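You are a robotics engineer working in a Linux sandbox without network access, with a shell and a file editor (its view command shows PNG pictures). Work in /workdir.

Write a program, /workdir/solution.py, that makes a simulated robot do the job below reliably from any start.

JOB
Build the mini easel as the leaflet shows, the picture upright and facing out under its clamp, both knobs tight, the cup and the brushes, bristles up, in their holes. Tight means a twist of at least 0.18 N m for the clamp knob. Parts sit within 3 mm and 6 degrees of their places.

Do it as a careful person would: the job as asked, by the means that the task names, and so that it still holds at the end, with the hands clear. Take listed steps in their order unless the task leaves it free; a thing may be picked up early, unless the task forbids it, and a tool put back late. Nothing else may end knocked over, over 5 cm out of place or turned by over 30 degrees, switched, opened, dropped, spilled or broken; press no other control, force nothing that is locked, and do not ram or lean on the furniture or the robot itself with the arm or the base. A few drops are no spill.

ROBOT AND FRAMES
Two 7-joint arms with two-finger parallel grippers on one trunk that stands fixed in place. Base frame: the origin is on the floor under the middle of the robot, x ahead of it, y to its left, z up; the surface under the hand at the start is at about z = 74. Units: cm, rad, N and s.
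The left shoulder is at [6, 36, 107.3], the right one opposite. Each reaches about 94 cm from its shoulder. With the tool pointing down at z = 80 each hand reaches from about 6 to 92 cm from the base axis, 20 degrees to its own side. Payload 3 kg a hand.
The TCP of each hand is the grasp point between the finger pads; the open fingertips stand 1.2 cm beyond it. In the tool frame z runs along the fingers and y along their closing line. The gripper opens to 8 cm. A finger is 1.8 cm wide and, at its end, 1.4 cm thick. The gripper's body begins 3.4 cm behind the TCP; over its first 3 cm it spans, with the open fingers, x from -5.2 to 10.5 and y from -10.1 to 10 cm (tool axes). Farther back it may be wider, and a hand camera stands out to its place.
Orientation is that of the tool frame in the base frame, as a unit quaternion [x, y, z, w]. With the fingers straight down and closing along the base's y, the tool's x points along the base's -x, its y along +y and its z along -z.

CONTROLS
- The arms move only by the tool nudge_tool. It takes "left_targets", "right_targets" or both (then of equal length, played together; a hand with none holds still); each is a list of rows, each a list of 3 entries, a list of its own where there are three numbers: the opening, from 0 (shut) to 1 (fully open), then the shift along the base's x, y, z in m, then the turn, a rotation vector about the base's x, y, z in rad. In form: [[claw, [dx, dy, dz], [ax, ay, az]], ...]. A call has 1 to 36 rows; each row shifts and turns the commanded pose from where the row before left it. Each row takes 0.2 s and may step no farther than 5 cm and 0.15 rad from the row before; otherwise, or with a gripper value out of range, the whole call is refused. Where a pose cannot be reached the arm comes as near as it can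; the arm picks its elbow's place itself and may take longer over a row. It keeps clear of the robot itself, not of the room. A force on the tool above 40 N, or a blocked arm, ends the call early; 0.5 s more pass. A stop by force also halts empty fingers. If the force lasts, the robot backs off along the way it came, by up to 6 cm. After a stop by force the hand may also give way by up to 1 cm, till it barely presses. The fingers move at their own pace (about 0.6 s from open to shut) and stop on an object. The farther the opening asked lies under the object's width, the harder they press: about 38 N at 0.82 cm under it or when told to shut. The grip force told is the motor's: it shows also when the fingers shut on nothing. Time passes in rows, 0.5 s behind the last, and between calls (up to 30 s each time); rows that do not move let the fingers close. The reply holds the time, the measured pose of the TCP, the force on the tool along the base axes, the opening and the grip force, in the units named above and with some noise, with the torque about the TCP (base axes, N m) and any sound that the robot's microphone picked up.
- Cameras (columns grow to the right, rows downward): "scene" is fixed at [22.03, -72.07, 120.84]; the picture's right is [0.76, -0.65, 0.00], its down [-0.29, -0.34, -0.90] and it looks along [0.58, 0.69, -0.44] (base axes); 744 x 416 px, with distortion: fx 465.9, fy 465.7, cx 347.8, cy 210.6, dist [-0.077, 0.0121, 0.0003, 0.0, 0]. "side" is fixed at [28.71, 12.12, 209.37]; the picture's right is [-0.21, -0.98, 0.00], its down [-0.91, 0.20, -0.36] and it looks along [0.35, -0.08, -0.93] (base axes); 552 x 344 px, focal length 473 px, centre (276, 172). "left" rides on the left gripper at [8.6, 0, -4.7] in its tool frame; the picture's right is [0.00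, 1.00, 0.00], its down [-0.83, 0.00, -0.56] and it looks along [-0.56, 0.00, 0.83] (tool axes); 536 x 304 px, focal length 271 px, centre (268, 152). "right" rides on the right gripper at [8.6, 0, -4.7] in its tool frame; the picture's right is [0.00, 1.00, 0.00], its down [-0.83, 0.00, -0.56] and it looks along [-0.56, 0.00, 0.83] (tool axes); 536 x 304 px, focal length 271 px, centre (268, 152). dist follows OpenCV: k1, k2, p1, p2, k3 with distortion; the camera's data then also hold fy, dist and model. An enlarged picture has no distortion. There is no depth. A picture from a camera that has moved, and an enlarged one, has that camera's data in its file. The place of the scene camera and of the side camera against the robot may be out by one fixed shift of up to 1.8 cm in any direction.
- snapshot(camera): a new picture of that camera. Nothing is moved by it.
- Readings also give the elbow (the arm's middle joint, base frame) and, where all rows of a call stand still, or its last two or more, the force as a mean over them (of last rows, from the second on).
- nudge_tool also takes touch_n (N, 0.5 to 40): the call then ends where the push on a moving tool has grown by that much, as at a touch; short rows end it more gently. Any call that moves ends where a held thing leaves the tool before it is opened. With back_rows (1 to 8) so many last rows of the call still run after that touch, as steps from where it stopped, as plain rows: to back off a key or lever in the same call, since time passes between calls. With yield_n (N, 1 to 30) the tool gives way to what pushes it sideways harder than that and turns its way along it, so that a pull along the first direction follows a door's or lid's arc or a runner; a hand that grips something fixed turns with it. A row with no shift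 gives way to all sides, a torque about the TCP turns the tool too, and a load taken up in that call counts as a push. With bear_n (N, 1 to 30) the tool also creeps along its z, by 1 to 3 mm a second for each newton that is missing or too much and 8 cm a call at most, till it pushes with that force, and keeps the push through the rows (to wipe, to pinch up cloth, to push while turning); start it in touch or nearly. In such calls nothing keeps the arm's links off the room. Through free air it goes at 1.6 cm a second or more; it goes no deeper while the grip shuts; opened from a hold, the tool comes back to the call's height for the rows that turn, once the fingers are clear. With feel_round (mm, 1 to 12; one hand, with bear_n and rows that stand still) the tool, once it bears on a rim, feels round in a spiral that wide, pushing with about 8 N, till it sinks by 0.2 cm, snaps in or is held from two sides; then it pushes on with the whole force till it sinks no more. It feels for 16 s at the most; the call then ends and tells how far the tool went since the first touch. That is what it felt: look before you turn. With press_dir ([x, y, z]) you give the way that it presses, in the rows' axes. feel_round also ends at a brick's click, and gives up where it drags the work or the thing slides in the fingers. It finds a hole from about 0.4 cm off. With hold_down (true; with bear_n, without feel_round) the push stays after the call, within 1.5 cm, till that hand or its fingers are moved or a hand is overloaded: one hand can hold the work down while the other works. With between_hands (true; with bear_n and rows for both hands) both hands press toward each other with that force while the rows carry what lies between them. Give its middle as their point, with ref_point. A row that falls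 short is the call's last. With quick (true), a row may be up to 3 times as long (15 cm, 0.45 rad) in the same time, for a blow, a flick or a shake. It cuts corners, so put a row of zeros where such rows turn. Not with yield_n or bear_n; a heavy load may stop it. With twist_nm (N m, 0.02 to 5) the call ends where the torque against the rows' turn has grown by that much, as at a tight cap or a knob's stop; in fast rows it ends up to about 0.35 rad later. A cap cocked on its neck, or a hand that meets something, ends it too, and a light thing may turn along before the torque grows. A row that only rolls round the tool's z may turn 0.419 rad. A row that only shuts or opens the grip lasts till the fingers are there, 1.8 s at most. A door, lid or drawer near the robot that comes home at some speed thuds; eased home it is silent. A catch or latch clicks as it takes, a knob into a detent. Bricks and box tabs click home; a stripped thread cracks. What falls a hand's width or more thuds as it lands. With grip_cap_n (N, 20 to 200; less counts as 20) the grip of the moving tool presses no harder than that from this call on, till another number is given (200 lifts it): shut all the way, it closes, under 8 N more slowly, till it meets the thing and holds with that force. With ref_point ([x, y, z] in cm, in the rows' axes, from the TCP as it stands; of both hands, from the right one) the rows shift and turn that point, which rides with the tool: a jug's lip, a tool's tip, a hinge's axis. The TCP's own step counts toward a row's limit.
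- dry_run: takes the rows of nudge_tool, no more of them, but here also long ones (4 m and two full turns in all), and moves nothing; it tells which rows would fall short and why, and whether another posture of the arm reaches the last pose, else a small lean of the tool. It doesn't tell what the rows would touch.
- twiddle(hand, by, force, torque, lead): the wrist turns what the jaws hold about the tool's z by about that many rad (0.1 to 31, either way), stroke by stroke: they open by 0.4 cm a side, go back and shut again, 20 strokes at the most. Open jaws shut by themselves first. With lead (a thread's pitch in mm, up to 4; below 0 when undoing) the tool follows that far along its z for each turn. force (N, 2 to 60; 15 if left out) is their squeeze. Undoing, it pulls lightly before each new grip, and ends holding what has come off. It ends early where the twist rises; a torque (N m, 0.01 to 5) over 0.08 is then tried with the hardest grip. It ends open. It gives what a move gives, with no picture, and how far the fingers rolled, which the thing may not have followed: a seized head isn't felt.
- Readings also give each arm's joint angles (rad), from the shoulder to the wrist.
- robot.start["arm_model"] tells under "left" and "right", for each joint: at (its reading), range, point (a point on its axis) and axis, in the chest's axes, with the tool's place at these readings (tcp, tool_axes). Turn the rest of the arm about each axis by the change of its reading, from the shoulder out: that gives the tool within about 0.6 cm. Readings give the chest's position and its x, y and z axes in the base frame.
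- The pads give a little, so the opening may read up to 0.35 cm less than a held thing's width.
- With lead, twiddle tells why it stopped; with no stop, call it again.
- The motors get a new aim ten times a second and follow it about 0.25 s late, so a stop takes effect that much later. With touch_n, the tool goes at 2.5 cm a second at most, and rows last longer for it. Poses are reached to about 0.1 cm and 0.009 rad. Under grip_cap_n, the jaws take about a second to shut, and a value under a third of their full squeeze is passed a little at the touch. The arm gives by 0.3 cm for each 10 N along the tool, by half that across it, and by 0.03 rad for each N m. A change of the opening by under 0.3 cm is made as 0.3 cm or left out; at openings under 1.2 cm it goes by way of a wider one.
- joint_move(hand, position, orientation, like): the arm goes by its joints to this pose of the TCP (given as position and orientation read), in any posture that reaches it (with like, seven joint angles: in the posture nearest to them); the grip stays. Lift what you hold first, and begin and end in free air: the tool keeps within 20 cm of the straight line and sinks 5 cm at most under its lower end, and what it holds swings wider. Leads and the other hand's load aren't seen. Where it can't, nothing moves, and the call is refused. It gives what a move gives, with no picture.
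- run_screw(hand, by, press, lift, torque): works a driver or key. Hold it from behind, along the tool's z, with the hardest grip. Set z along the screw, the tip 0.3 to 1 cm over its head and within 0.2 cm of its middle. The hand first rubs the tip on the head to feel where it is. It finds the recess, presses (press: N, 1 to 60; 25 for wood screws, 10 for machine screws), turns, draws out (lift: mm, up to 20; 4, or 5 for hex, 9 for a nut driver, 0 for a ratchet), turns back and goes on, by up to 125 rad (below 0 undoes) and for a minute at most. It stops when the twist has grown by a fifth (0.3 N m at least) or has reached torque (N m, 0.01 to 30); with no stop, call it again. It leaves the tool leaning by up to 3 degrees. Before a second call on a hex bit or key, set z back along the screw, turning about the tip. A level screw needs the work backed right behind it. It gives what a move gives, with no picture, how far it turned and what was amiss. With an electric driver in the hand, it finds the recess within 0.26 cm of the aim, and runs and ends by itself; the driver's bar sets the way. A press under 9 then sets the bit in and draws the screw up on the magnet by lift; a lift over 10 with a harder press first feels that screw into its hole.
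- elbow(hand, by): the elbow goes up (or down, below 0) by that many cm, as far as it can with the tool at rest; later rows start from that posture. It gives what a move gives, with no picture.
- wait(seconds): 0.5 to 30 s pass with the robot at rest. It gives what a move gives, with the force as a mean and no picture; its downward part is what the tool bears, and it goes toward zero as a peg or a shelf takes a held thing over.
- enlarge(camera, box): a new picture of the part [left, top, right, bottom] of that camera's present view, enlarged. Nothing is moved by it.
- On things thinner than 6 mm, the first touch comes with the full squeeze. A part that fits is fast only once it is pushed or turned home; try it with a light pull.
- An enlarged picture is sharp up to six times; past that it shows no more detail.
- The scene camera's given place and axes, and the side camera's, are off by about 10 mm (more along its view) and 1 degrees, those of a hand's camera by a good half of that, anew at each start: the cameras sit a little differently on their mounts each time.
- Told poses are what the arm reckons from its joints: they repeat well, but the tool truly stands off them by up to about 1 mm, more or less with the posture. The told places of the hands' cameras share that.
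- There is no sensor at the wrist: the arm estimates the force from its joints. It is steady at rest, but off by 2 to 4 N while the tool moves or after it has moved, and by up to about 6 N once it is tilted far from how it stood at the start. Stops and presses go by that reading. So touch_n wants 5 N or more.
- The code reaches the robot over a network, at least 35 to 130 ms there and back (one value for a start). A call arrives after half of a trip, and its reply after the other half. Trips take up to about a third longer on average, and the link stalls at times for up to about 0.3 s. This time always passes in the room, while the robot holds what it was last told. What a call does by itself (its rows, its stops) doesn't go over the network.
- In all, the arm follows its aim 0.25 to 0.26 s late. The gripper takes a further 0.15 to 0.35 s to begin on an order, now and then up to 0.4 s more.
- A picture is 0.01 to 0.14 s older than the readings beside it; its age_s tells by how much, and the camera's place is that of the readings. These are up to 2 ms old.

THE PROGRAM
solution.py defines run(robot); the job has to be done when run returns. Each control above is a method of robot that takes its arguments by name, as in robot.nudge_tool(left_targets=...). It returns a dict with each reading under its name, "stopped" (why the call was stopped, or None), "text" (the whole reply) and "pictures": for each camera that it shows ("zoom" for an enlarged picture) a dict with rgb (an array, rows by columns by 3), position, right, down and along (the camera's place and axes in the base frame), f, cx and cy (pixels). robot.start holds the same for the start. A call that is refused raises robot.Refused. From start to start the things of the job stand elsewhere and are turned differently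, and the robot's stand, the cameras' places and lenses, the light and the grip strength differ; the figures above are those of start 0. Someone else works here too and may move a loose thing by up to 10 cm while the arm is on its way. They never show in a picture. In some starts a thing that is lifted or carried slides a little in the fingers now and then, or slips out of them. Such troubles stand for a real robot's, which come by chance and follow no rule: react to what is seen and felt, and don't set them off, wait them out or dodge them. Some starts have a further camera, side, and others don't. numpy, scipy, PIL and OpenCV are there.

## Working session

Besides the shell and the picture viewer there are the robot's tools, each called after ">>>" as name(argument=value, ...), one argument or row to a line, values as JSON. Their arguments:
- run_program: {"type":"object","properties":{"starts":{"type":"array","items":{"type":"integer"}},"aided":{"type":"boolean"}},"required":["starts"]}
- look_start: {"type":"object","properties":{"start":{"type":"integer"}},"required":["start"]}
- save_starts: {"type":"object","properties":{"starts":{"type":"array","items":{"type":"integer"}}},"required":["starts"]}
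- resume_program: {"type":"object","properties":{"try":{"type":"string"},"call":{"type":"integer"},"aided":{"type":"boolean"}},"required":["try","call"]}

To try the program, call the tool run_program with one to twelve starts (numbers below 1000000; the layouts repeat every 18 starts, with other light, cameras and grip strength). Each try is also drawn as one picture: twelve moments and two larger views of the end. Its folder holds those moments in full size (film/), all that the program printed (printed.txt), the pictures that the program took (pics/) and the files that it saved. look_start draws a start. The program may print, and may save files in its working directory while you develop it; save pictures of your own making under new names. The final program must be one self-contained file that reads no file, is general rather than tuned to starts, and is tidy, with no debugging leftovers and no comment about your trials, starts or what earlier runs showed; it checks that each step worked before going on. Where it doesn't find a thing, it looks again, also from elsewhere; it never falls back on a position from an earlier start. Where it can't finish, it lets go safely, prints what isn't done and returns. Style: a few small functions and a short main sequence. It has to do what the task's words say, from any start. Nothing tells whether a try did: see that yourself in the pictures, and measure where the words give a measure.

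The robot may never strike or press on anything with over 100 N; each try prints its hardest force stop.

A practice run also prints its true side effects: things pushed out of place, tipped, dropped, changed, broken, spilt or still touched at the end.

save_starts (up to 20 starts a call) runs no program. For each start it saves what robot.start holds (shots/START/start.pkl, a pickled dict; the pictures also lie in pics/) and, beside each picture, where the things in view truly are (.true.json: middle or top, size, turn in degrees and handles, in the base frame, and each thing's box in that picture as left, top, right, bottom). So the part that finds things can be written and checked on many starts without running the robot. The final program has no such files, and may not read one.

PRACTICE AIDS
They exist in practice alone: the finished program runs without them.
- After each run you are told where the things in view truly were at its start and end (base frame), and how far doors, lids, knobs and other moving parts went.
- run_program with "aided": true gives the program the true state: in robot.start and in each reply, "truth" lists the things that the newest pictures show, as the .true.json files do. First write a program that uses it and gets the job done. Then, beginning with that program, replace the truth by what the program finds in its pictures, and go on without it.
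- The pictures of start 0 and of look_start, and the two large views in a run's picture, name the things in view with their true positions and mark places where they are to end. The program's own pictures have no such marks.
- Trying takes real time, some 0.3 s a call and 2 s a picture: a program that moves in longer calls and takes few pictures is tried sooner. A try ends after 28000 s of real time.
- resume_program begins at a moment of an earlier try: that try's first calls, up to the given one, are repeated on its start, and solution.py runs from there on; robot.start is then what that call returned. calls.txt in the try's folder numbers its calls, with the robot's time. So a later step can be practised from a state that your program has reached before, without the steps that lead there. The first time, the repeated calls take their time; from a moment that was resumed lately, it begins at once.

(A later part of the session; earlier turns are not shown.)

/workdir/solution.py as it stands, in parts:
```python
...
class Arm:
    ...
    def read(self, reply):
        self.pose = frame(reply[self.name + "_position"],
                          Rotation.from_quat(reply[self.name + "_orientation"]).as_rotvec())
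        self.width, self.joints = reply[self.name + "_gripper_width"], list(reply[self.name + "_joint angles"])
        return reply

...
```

```bash
cd /workdir && cat src/7_*.py; cat dev.py
```

```text
# ---------------------------------------------------------------- handling

PITCH, TWIST = 1.0, 0.3                             # of the knobs' thread in mm, and their tightening in N m


def check_on(arm, part):
    """Measures a part from just before the grip; it counts as lost if it is not there."""
    views, middle = [arm.look(part.skin)], part.pose @ frame(part.shape.middle)
    if part.holder is arm.partner:
        return measure(arm, part, views, LOOSE, pivot=middle, rivals=slid(part) + look_alikes(part, part.pose))
    try:
        if part.holder:
            return measure(arm, part, views, RATTLE)
        if tilt(part.pose) > 0.01:
            return measure(arm, part, views, np.divide(LOOSE, 3), pivot=middle)
        height = part.pose[2, 3]
        measure(arm, part, views, (1, 1, 0.08, 0, 0, 0.3), rivals=[part.pose @ turned(z=pi)] * (TURNS.get(part.kind) == 2))
        return part.put(shift(z=height - part.pose[2, 3]) @ part.pose)
    except Trouble:
        part.put(NOWHERE)
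        raise


def take(part, plan):
    """Looks at a part from close by, grips it and lifts it free, or has the other hand let go of it."""
    arm, grasp, giver = plan.arm, plan.grasp, plan.arm.partner
    arm.bench.use(arm)
    part.put(plan.start, part.holder)
    arm.grip(plan.width + SLACK)
    arm.travel(part.pose @ grasp @ shift(z=-9))
    check_on(arm, part)
    if gap(part.pose, plan.start)[1] > 0.5:
        raise Trouble(f"the {part.kind} lies the other way round")
    tool = part.pose @ grasp
    arm.go(tool @ shift(z=-4))
    if arm.feel(tool, 12) and gap(arm.pose, tool)[0] > 0.5:
        raise Trouble(f"the fingers met something at the {part.kind}")
    arm.grip(0)
    if arm.empty or not -0.45 - 2 * part.fallen < arm.width - plan.width < 0.25:
        arm.grip(max(plan.width, arm.width) + SLACK)
        raise Trouble(f"the fingers missed the {part.kind}")
    gripped = arm.pose @ shift(z=(inv(arm.pose) @ tool)[2, 3]) @ inv(grasp)
    if giver.load:
        let_go(giver, gripped, arm)
        giver.park()
    else:
        part.home = part.home if part.fallen else (part.pose, part.holder)
        part.put(gripped, arm)
        arm.go(shift(z=LIFT) @ arm.aim, step=1.0)


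def let_go(arm, pose, holder=None):
    """Leaves the load at a pose and draws the hand back."""
    arm.load.put(pose, holder)
    arm.grip(arm.width + SLACK)
    arm.go(arm.aim @ shift(z=-7))


def move(part, plan):
    """Carries a part to another place on the table. Where it may tip there, it is sought afresh."""
    arm, spot, fallen = plan.arm, plan.goal, part.fallen
    take(part, plan)
    with suppress(Trouble if fallen else ()):
        grasp_of(arm)
    arm.travel(shift(z=LIFT) @ spot @ inv(part.offset))
    arm.bring(shift(z=-0.4) @ spot)
    if arm.empty or (part.pose - spot)[2, 3] > 0.45:
        raise Trouble(f"the {part.kind} did not come down on the table")
    let_go(arm, NOWHERE if fallen else spot)
    if fallen:
        survey(arm.bench)


def shove(bench, part):
    """Pushes a part that the hands cannot take as it lies, and seeks it afresh; tells whether there was a way to."""
    if part.holder or not (found := stroke(bench, part)):
        return False
    arm, start, end = found
    bench.use(arm)
    arm.grip(0)
    arm.travel(start @ shift(z=-6))
    if not arm.feel(start):
        arm.feel(end, 15)
    part.put(frame((arm.pose - start)[:3, 3] * (1, 1, 0)) @ part.pose)
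    part.put(NOWHERE)
    arm.go(arm.aim @ shift(z=-6))
    survey(bench)
    return True


def threaded(arm):
    """Turns the knob onto its stud; tells whether the thread took, in which case a pull is felt or lifts the rail."""
    rail, rolls = arm.bench.all("rail")[0], np.linspace(0.3, 1.5, 5)
    arm.play([arm.aim @ turned(z=roll) for roll in rolls], bear_n=5)
    arm.rest()
    follow_rail(arm, 0.3)
    down, knob, rail_down = arm.aim, arm.load.pose, rail.pose
    held_back = arm.feel(down @ shift(z=-1.0))
    arm.rest()
    lift = (arm.load.pose - knob)[2, 3]
    with suppress(Trouble):
        measure(arm, rail, [arm.look(rail.skin)], (0.1, 0.1, 0.2, 0.01, 0.03, 0.01), 0.4, knob, rivals=[rail_down @ shift(z=lift)])
    rise = (rail.pose @ inv(rail_down) @ knob - knob)[2, 3]
    rail.put(rail_down, rail.holder)
    if held_back or rise > 0.45 * lift:
        arm.feel(down @ shift(z=0.3))
        return True
    arm.play([arm.aim @ turned(z=-roll) for roll in rolls])
    return False


def peck(arm, seat, entry, caught, release):
    """Lowers the load to where seat() tells; at a rim, tries a little to each side. Tells whether it went in."""
    part, end = arm.load, release - 0.5 * (release < 1)
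    for aside in [(0, 0), *polygon(6, 0.13)]:
        goal = seat() @ shift(*aside)
        for height in (entry + 0.9, entry + 0.4, end):
            if arm.bring(goal @ shift(z=height)):
                break
        height = (inv(goal) @ part.pose)[2, 3]
        if release + 0.4 < height < caught:
            arm.bring(goal @ shift(z=end), 20)
        if arm.empty or height < caught and (part.kind != "knob" or threaded(arm)):
            return True
        arm.bring(goal @ shift(z=max(entry, height) + 0.9), 25)
    arm.bring(seat() @ shift(z=max(entry, height) + 2), 25)
    return False


def insert(arm, twin, wary):
    """One try at putting the load into its seat; tells whether it went deep enough to be let go."""
    bench, part = arm.bench, arm.load
    hold = HOLDS[part.kind]
    before = shift(0, -2.5 * (part.kind == "canvas"), hold.entry + 2) @ twin @ grasp_of(arm)
    arm.travel(nearby(arm, seat_of(bench, part) @ before, lambda tool: 1.5 * bearers_seen(arm, tool)))
    sight(arm, part, 0.7)
    arm.travel(seat_of(bench, part) @ before)
    if wary and not sits_as_measured(arm):
        arm.go(shift(z=3) @ arm.aim)
        return False
    with suppress(Trouble):
        sight(arm, part, 0.2)
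    return peck(arm, lambda: seat_of(bench, part), hold.entry, hold.caught, hold.release)


def tighten(arm):
    """Runs the knob in the fingers down its stud; tells whether the twist rose as asked at the end of the thread."""
    rolled = 0
    for _ in range(6):
        reply = arm.read(arm.robot.twiddle(hand=arm.name, by=31, torque=TWIST, lead=PITCH))
        arm.aim, rolled, stopped = arm.pose, rolled + reply["fingers rolled"], reply["stopped"] or ""
        if "nothing" in stopped or "torque" in stopped and rolled > 25:
            break
    return "torque" in stopped


def press_home(arm, ledge):
    """Pushes down a ledge that hangs askew on the posts, with the fingertips between them."""
    top, seat = (ledge.pose @ tool_at((0, LEDGE_HOLES, height), pi / 2, 0.75) for height in (17, 2.3))
    arm.grip(0)
    arm.travel(top)
    arm.feel(seat, 15)
    arm.go(top)
    arm.grip(3)


def mount(part, plan):
    """Takes a part, leaves it in its seat and checks that it is there."""
    arm, bench = plan.arm, plan.arm.bench
    twin = inv(bench.base.pose @ part.seat @ shift(z=HOLDS[part.kind].release)) @ plan.goal
    take(part, plan)
    if not any(insert(arm, twin, attempt < 2) for attempt in range(4)):
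        raise Trouble(f"the {part.kind} does not go in")
    fast = part.kind != "knob" or tighten(arm)
    let_go(arm, seat_of(bench, part) @ twin)
    for _ in range(3 if part.kind == "ledge" else 1):
        if fast and seated(arm, part):
            return part.put(part.pose, bench.base)
        if part.kind == "ledge":
            press_home(arm, part)
    part.put(NOWHERE)
    raise Trouble(f"the {part.kind} is not in its seat")


def make_way(bench, part, site, due=True):
    """Does what is needed before one hand can take a part straight to its seat; gives the plan for that, or None."""
    for _ in range(6):
        if plan := Seating(bench, part, site).plan(part.pose):
            return plan
        if due and part.fallen and part.kind not in ("spacer", "knob", "cup") and (plans := hand_over(bench, part)):
            take(part, giving := plans[0])
            giving.arm.travel(giving.goal @ inv(part.offset))
            return plans[1]
        if detour := next_move(bench, part, site):
            move(*detour)
        elif not (due and shove(bench, part)):
            break
    return None


def put_back(arm):
    """Returns the load to where it stood or, failing that, lays it at a free spot or lowers it where it is."""
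    bench, part = arm.bench, arm.load
    (home, holder), around = part.home, bench.others(part)
    spots = free_spots(bench, part, around)
    for spot in [home, *rests(bench, part, spots, around), *spots]:
        if plan := grips(bench, part, spot, around, {0: (inv(part.offset), 0, arm.width)}).get((arm, 0)):
            with suppress(Trouble):
                arm.travel(shift(z=LIFT + 2) @ plan.goal @ plan.grasp)
                if spot is not home or not holder:
                    break
                if peck(arm, lambda: plan.goal, 2.6, 1.6, 0):
                    return let_go(arm, plan.goal, holder)
    arm.feel(shift(z=bench.table - 0.4 - part.skin[:, 2].min()) @ arm.aim)
    return let_go(arm, NOWHERE)


def clear_hands(bench):
    """After a mishap: draws the hands back, empties and parks them."""
    for arm in sorted(bench.arms, key=lambda arm: arm.load is not None):
        arm.rest()
        arm.aim = arm.pose
        if arm.load and arm.empty:
            arm.load.put(NOWHERE)
        arm.play(arm.path(arm.aim, [shift(z=4) @ arm.aim if arm.load else arm.aim @ shift(z=-4)], 1.0))
        if arm.load:
            put_back(arm)
        arm.park()


# ---------------------------------------------------------------- the job

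def survey(bench):
    """Looks over the table, and again from elsewhere while things are missing. A part may be hidden till later."""
    views = []
    for stray in (0, 1, 1):
        views += bench.look_around(stray)
        bench.find_all(views)
        for part in bench.job * bench.begun:
            if part.offset is NOWHERE:
                hunt(bench, part, views)
        if not bench.missing:
            break
    for part in bench.missing:
        if not bench.begun or part not in bench.job[1:]:
            raise Trouble(f"the {part.kind} cannot be found")
    return views


def prepare(bench):
    """Finds the parts, and how the cameras sit on the hands."""
    for arm in bench.arms:
        arm.go(shift(z=bench.table + 38 - arm.pose[2, 3]) @ arm.pose)
    bench.arms[1].park()
    views = survey(bench)
    for arm in bench.arms[::-1]:
        calibrate(arm, bench.all("base") + bench.all("ledge") + bench.all("rail"))
    bench.find_all(views)
    if bench.missing:
        raise Trouble(f"the {bench.missing[0].kind} cannot be found")
    canvas, = bench.all("canvas")
    canvas.put(right_way_round(canvas, canvas.pose, views), canvas.holder)
    for kind in ("spacer", "knob"):
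        left, right = bench.all(kind)
        left.offset, right.offset = sorted((left.offset, right.offset), key=lambda pose: -pose[1, 3])
    bench.begun = True


def place_base(bench):
    """Stands the base where both hands can work on it, after moving what it would put out of reach."""
    site = choose_site(bench)
    for part in bench.job[1:]:
        if part.holder is None and part.offset is not NOWHERE:
            make_way(bench, part, site, due=False)
    if not (plan := make_way(bench, bench.base, site)):
        raise Trouble("no hand can bring the base into reach")
    move(bench.base, plan)


def recalibrate(bench):
    for arm in (bench.busy, bench.busy.partner):
        calibrate(arm, [bench.base])


def install(bench, part):
    """Brings a part to its seat, unless it has dropped into that by itself."""
    seats = bench.base.pose @ part.seat @ twins(part)
    if any(np.less(gap(seat, part.pose), (0.6, 0.15)).all() for seat in seats):
        return part.put(part.pose, bench.base)
    if part.offset is NOWHERE:
        raise Trouble(f"the {part.kind} cannot be found")
    if not (plan := make_way(bench, part, bench.base.pose)):
        part.put(NOWHERE)
        raise Trouble(f"no hand can bring the {part.kind} to its place")
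    return mount(part, plan)


def persist(step, bench, *things):
    """Does a step; after a mishap, clears the hands, looks at everything afresh and tries again."""
    for attempt in range(6):
        try:
            if attempt:
                clear_hands(bench)
            if attempt and bench.begun:
                survey(bench)
            return step(bench, *things)
        except (Trouble, bench.busy.robot.Refused) as trouble:
            reason = trouble
            print(f"Trying again: {reason}.")
    raise Trouble(reason)


def run(robot):
    bench = Bench(robot)
    try:
        for step in (prepare, place_base, recalibrate):
            persist(step, bench)
        for part in bench.job[1:]:
            persist(install, bench, part)
    except Trouble as trouble:
        print(f"Stopped: {trouble}. Not in place:", ", ".join(p.kind for p in bench.job[1:] if p.holder is not bench.base))
        with suppress(Trouble):
            clear_hands(bench)
    with suppress(Trouble):
        bench.busy.park()


# ======== development hooks ========
import pickle, time, sys, traceback
np.set_printoptions(precision=2, suppress=True, linewidth=170)
_LOG = open('log.txt', 'w'); _N = [0]; _CALL = [0]
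def say(*a):
    _print(f'[{_CALL[0]}]', *a, file=_LOG, flush=True)
_print = print
def six(T): return np.r_[T[:3, 3], np.degrees(turn_of(T))]
def overlay(view, items, blockers=(), k=1.5):
    im = cv2.resize(view.rgb[..., ::-1], None, fx=k, fy=k, interpolation=cv2.INTER_CUBIC)
    for (shape, pose), col in zip(items, [(255, 0, 255), (0, 255, 255), (255, 255, 0)] * 9):
        P = apply(pose, shape.outline(apply(inv(pose), view.camera[:3, 3]))[0])
        P = P[view.shows(P, [(shape, pose), *blockers])]
        for u in view.pixels(apply(inv(view.camera), P)):
            cv2.circle(im, tuple(np.round(((u + 0.5) * k - 0.5) * 8).astype(int).tolist()), 9, col, -1, cv2.LINE_AA, 3)
    return im
_fit = fit; _FITS = []
def fit(shape, pose, views, *a, **k):
    out, share = _fit(shape, pose, views, *a, **k); _FITS.append('%.2f/%.0f' % (share.mean(), (share - 0.3).sum()))
    if k.get('calibrate'): say('  calib share %.2f' % share.mean())
    return out, share
_measure = globals().get('measure')
def measure(arm, part, views, *a, **k):
    _FITS.clear(); before = part.pose; _N[0] += 1
    try: return _measure(arm, part, views, *a, **k)
    finally:
        say(f'  fit#{_N[0]} {part.kind}', 'held' if part.holder is arm else '', ' '.join(_FITS), 'moved', six(inv(before) @ part.pose), 'at', part.pose[:3, 3])
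        ims = [overlay(v, [(part.shape, part.pose)], outlines(arm.bench.others(part))) for v in views[:3]]
        cv2.imwrite(f'fit{_N[0]:03d}_{part.kind}.jpg', np.vstack(ims), [1, 85])
class Spy:
    def __init__(s, r): s._r = r; s.start = r.start; s.Refused = r.Refused; s.truth = r.start.get('truth')
    def __getattr__(s, n):
        f = getattr(s._r, n)
        def call(**k):
            rep = f(**k); _CALL[0] += 1
            if rep.get('truth') is not None: s.truth = rep['truth']
            extra = [l for l in rep['text'].split('\n') if not l.startswith(('left_', 'right_', 't:', 'chest', 'taken')) and 'joints allow' not in l and 'of its own' not in l and 'every row' not in l and n != 'elbow' and 'stops so far' not in l and 'arm so far' not in l and not l.startswith('stopped')]
            if (rep['stopped'] and 'as much as was asked' not in rep['stopped']) or extra: say('   >', n, {a: b for a, b in k.items() if 'targets' not in a}, (rep['stopped'] or '')[:110], [e[:300] for e in extra])
            return rep
        return call
NAMES = {'easel base': 'base', 'easel post': 'post', 'spacer block': 'spacer', 'stubby brush': 'brush', 'canvas ledge': 'ledge', 'posy canvas': 'canvas', 'canvas clamp': 'clamp', 'top rail': 'rail', 'dipping cup': 'cup', 'clamp knob': 'knob', 'canvas holder': 'stand', 'parts holder': 'rack', 'easel leaflet': 'leaflet'}
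def true_poses(truth):
    out = {}
    for t in truth: out.setdefault(NAMES.get(t['name'], t['name']), []).append(frame((*t['centre'][:2], t['foot_top_z'][0]), (0, 0, np.radians(t['yaw']))))
    return out
def tell(robot, *kinds):
    for t in robot.truth or []:
        if NAMES.get(t['name']) in kinds or (not kinds and t['tilt'] > 13 and 'leaflet' not in t['name']): say('   TRUE', NAMES.get(t['name']), t['centre'], 'yaw', t['yaw'], 'tilt', t['tilt'], t['foot_top_z'])

SCENE = {}; ROBOT = [None]
def scene_zoom(P, rad, cam='scene'):
    p = SCENE[cam]
    v = apply(inv(camera_pose(p)), P); u = p['f'] * v[:2] / v[2] + [p['cx'], p['cy']]; h = p['f'] * rad / v[2]
    size = np.array(p['size']); half = np.array([h * size[0] / size[1], h]); half = np.minimum(half, size / 2 - 1); u = np.clip(u, half + 0.01, size - half - 0.01)
    return ROBOT[0].enlarge(camera=cam, box=np.r_[u - half, u + half].tolist())['pictures']['zoom']['rgb']
def snap(name, P, rad): cv2.imwrite(f'z{_CALL[0]:04d}_{name}.jpg', scene_zoom(P, rad)[..., ::-1])
class Packer(pickle.Pickler):
    def persistent_id(s, o):
        if isinstance(o, type) and o.__name__ in ('Bench', 'Arm', 'Part', 'View', 'Shape', 'Plan'): return ('g', o.__name__)
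        if o is NOWHERE: return ('g', 'NOWHERE')
        if isinstance(o, Spy): return ('robot', 0)
        if isinstance(o, Shape): return next((('shape', k) for k, v in SHAPES.items() if v is o), None)
        if isinstance(o, np.ndarray) and o.ndim == 3 and o.dtype == 'f4' and o.shape[2] == 3 and o.size > 99999: return ('none', 0)
class Unpacker(pickle.Unpickler):
    def persistent_load(s, p): return globals()[p[1]] if p[0] == 'g' else ROBOT[0] if p[0] == 'robot' else SHAPES[p[1]] if p[0] == 'shape' else None
def save(bench, name, loud=True, **more):
    with open(name + '.pkl', 'wb') as f: Packer(f).dump(dict(scene=SCENE, call=_CALL[0], n=_N[0], bench=bench, truth=ROBOT[0].truth, **more))
    loud and say('SAVED', name)
def unpack(path):
    d = Unpacker(open(path, 'rb')).load()
    for v in d.get('views', ()): v.image = cv2.GaussianBlur(np.sqrt(v.rgb.astype('f4') / 255), (0, 0), 0.7)
    return d
def restore(robot, path):
    ROBOT[0] = robot; d = unpack(path); SCENE.update(d['scene']); _CALL[0], _N[0] = d['call'], d['n']
    for a in d['bench'].arms: a.plain_joints = getattr(a, 'plain_joints', [0.08, -0.2, 0.09, 2.4, 0.02, 0.95, 0.16]); a.read(robot.wait(seconds=0.5)) if robot else None
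    return d['bench']
def hook(name, before=None, after=None):
    owner, _, attr = name.rpartition('.'); space = globals()[owner] if owner else None
    f = getattr(space, attr) if owner else globals()[name]
    def g(*a, **k):
        if before: before(*a, **k)
        r = f(*a, **k)
        if after: after(r, *a, **k)
        return r
    setattr(space, attr, g) if owner else globals().__setitem__(name, g)
def traced(f):
    def g(robot):
        robot = ROBOT[0] = Spy(robot); globals()['print'] = _fail_fast
        if 'scene' in robot.start['pictures']:
            p = robot.start['pictures']['scene']; SCENE['scene'] = dict({k: v for k, v in p.items() if k != 'rgb'}, size=p['rgb'].shape[1::-1])
        try: f(robot)
        except Exception:
            say(*[f'{t.name}:{t.lineno}' for t in traceback.extract_tb(sys.exc_info()[2]) if t.name != 'g'], repr(sys.exc_info()[1])); sys.stdout.write(traceback.format_exc().split('\n')[-2][-150:])
    return g
hook('Arm.read', None, lambda r, arm, reply: setattr(arm, 'force', np.array(reply[arm.name + '_ft_force'])))
hook('Arm.unwind', lambda arm: say('  UNWIND', arm.name, np.array(arm.joints), arm.pose[:3, 3]), lambda r, arm: say('  unwound', np.array(arm.joints)))
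hook('sits_as_measured', None, lambda r, arm: r or say('  SLID?', arm.load.kind))
hook('stroke', None, lambda r, b, part: say('  SHOVE', state(part), r and (r[0].name, r[1][:3, 3], r[1][:3, 2], (r[2] - r[1])[:2, 3])))
def state(p): return p.kind + (' none' if p.offset is NOWHERE else ' at %s tilt %.0f' % (p.middle.round(1), np.degrees(tilt(p.pose))))
def near_truth(p):
    ts = [t for t in ROBOT[0].truth or [] if NAMES.get(t['name']) == p.kind]
    return [(t['centre'], t['tilt']) for t in sorted(ts, key=lambda t: norm(p.middle - t['centre']))[:1 + (p.offset is NOWHERE)]]
hook('take', lambda part, plan: say('TAKE', part.kind, plan.arm.name, 'merit %.2f' % plan.merit, 'from', plan.start[:2, 3], 'tilt %.0f' % np.degrees(tilt(plan.start)), 'to', plan.goal[:3, 3], 'tilt %.0f' % np.degrees(tilt(plan.goal)), 'tool z', (plan.start @ plan.grasp)[:3, 2], (plan.goal @ plan.grasp)[:3, 2]),
     lambda r, part, plan: say('  width', plan.arm.width, 'F', plan.arm.force))
hook('calibrate', None, lambda r, arm, parts: say('  mount', arm.name, six(inv(arm.told_mount) @ arm.mount)))
hook('Arm.bring', None, lambda r, arm, seat, *a: say('  bring', 'TOUCH' if r else '', six(inv(seat) @ arm.load.pose), 'F', arm.force))
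hook('Bench.find_all', None, lambda r, b, v: say('found', [(p.kind, *p.pose[:2, 3].round(1).tolist(), round(np.degrees(heading(p.pose)))) for p in b.parts if p.holder is None], 'missing', [p.kind for p in b.missing]))
hook('sight', None, lambda r, arm, part, reach: on_posts(part) and say('  tips', *[apply(inv(RISER) @ p.offset, (0, 0, POST_TIP)) for p in standing_posts(arm.bench)]))
hook('take', lambda part, plan: save(plan.arm.bench, 't%d' % _CALL[0], False))
hook('place_base', lambda b: save(b, 's0'))
hook('install', lambda b, part: save(b, 's%d_%d' % (b.job.index(part), _CALL[0])), lambda r, b, part: ('scene' in SCENE and snap(part.kind, apply(b.base.pose, (0, 2, 13)), 15), tell(ROBOT[0], part.kind)))
hook('seated', None, lambda r, arm, part: say('  SEATED', part.kind, r))
hook('clear_hands', lambda b: (save(b, 'c%d' % _CALL[0]), say('  clear', [(a.load and a.load.kind, a.width) for a in b.arms], b.busy.pose[:3, 3]), snap('trouble', b.busy.pose[:3, 3] * (1, 1, 0) + (0, 0, 85), 25)))
hook('threaded', None, lambda r, arm: say('  THREADED', r))
hook('hunt', lambda b, part, views: save(b, 'h%d' % _CALL[0], False, part=part, views=views))
hook('hand_over', None, lambda r, b, part: say('  HANDOVER', r is not None))
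hook('let_go', lambda arm, pose, holder=None: isinstance(holder, Arm) and snap('handover', arm.pose[:3, 3], 25))
_VIEWS = []
hook('views_around', None, lambda r, *a: _VIEWS.__setitem__(slice(None), r))
def inspected(r, b, part, guesses):
    say('INSPECT', len(guesses), 'guesses', len(_VIEWS), 'views', apply(guesses[0], part.shape.middle), '->', state(part), near_truth(part), 'fits', *sorted(_FITS[-5:])[:-3:-1]); _FITS.clear()
    save(b, 'i%d' % _CALL[0], False, part=part, views=_VIEWS, guesses=guesses)
    if _VIEWS: cv2.imwrite(f'i{_CALL[0]:04d}_{part.kind}.jpg', np.vstack([overlay(v, [(part.shape, guesses[0] if part.offset is NOWHERE else part.pose)], outlines(b.others(part)), 1) for v in _VIEWS[:3]]), [1, 85])
hook('inspect', None, inspected)
_LAST = []
def _fail_fast(*a):
    say('PRINT', *a)
    if _LAST[-1:] == [a] and ('no hand' in a[0] or 'cannot be found' in a[0]): raise RuntimeError(a[0])
    _LAST.append(a)
```

```bash
cd /workdir && grep -n "" runs/064_start0/log.txt | sed -n '/SET UP base at \[76.4/,/TAKE base left merit 0.44/p' | cut -c1-230 | head -40; cat x20.py; cat x10.py
```

```text
10:[397] SET UP base at [76.4  2.5 76.9] tilt 0 -93.88885601874244
11:[397] SAVED s0
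12:[397] TAKE base left merit 0.70 from [76.45  2.47] tilt 0 to [58.  0. 74.] tilt 0 tool z [ 0.  0. -1.] [ 0.  0. -1.]
13:[405]   fit#13 base  0.92/197 moved [-0.07 -0.01  0.04  0.   -0.   -0.12] at [76.44  2.54 74.04]
14:[409]   width 5.43 F [-1.5 -2.4 -6.2]
15:[413]   fit#14 base held 1.00/120 0.17/-24 0.11/-36 0.10/-40 0.03/-53 0.02/-60 0.02/-76 moved [0.02 0.01 0.06 0.03 0.15 0.04] at [68.44 10.52 80.01]
16:[418]   bring TOUCH [-0.03  0.07  1.08  0.44 -0.09  0.2 ] F [-0.3 -0.8 -3.2]
17:[418] PRINT Trying again: the base did not come down on the table.
18:[418] SAVED c418
19:[418]   clear [('base', 5.43), (None, 5.02)] [52.04  0.05 77.47]
20:[485] found [('base', -1000.0, 0.0, 0), ('spacer', 64.6, 17.3, -75), ('spacer', 62.0, 44.0, 1), ('ledge', 59.7, 26.5, 179), ('clamp', 71.5, -20.0, -87), ('rail', 55.2, -31.1, -51), ('knob', 78.0, 51.9, 36), ('knob', 74.0, -40.0
21:[509] INSPECT 1 guesses 6 views [76.41  2.54 76.85] -> base at [76.4  2.4 76.9] tilt 0 [([76.4, 2.5, 76.7], 0)] fits 0.42/383 0.28/-25
22:[533] INSPECT 1 guesses 6 views [ 57.88 -51.93  76.4 ] -> cup at [ 57.9 -51.9  76.4] tilt 0 [([57.9, -51.9, 76.4], 0)] fits 0.80/397 0.16/-118
23:[533] SAVED s0
24:[533] TAKE base left merit 0.70 from [76.44  2.45] tilt 0 to [58.  0. 74.] tilt 0 tool z [ 0.  0. -1.] [ 0.  0. -1.]
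25:[541]   fit#15 base  0.93/195 moved [-0.11 -0.01  0.04  0.   -0.   -0.14] at [76.44  2.55 74.04]
26:[545]   width 5.43 F [ 0.1 -1.2 -6. ]
27:[549]   fit#16 base held 0.98/117 0.15/-27 0.13/-32 0.13/-33 0.08/-45 0.03/-57 0.01/-72 moved [-0.03  0.01  0.06  0.07  0.32 -0.03] at [68.36 10.58 80.  ]
28:[554]   bring TOUCH [ 0.05 -0.08  0.5   0.31  0.07 -0.36] F [-1.3 -2.  -4.5]
29:[556]    TRUE base [57.9, -0.1, 76.7] yaw -90.0 tilt 0 [74.0, 79.4]
30:[556] TAKE base left merit 0.44 from [58.  0.] tilt 0 to [73.  3. 74.] tilt 0 tool z [-0.15 -0.52 -0.84] [ 0.15  0.52 -0.84]

# practice: the fingers let parts fall once, somewhere on a carry
_dice = None
KINDS = globals().get('KINDS', ('base', 'post', 'spacer', 'ledge', 'clamp', 'rail', 'knob', 'cup', 'brush')); CHANCE = globals().get('CHANCE', 0.6); _DONE = set()
def _drop(arm, goal):
    global _dice; _dice = _dice or np.random.default_rng(int(abs(arm.bench.base.pose[0, 3]) * 1e6))
    part = arm.load
    if part.kind in KINDS and id(part) not in _DONE:
        _DONE.add(id(part))
        if _dice.random() < CHANCE:
            poses = arm.path(arm.aim, arm.route(goal), 3.0); k = _dice.integers(1, max(2, len(poses) - 1))
            arm.play(poses[:k]); say('DROP', state(part))
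            arm.claw = (arm.width + 1.2) / 8; arm.play(poses[k:k + 3] or [arm.aim]); arm.rest(); arm.grip(0)
            raise Trouble('practice drop')
_insert = insert
def insert(arm, twin, wary):
    part = arm.load
    _drop(arm, seat_of(arm.bench, part) @ shift(z=HOLDS[part.kind].entry + 2) @ twin @ inv(part.offset))
    return _insert(arm, twin, wary)
hook('take', None, lambda r, part, plan: part.kind == 'base' and _drop(plan.arm, shift(z=LIFT) @ plan.goal @ inv(part.offset)))
run = traced(run)
run = traced(run)
```

```bash
cd /workdir && cat src/[1-9]*.py > solution.py && python3 -m pyflakes solution.py 2>&1 | head; python3 -c "import ast;ast.parse(open('solution.py').read())"; grep -n "open(\|truth\|pickle\|imwrite" solution.py; wc -l solution.py; cp solution.py final_v1.py
```

```text
python3.13: No module named pyflakes
1767 solution.py
```

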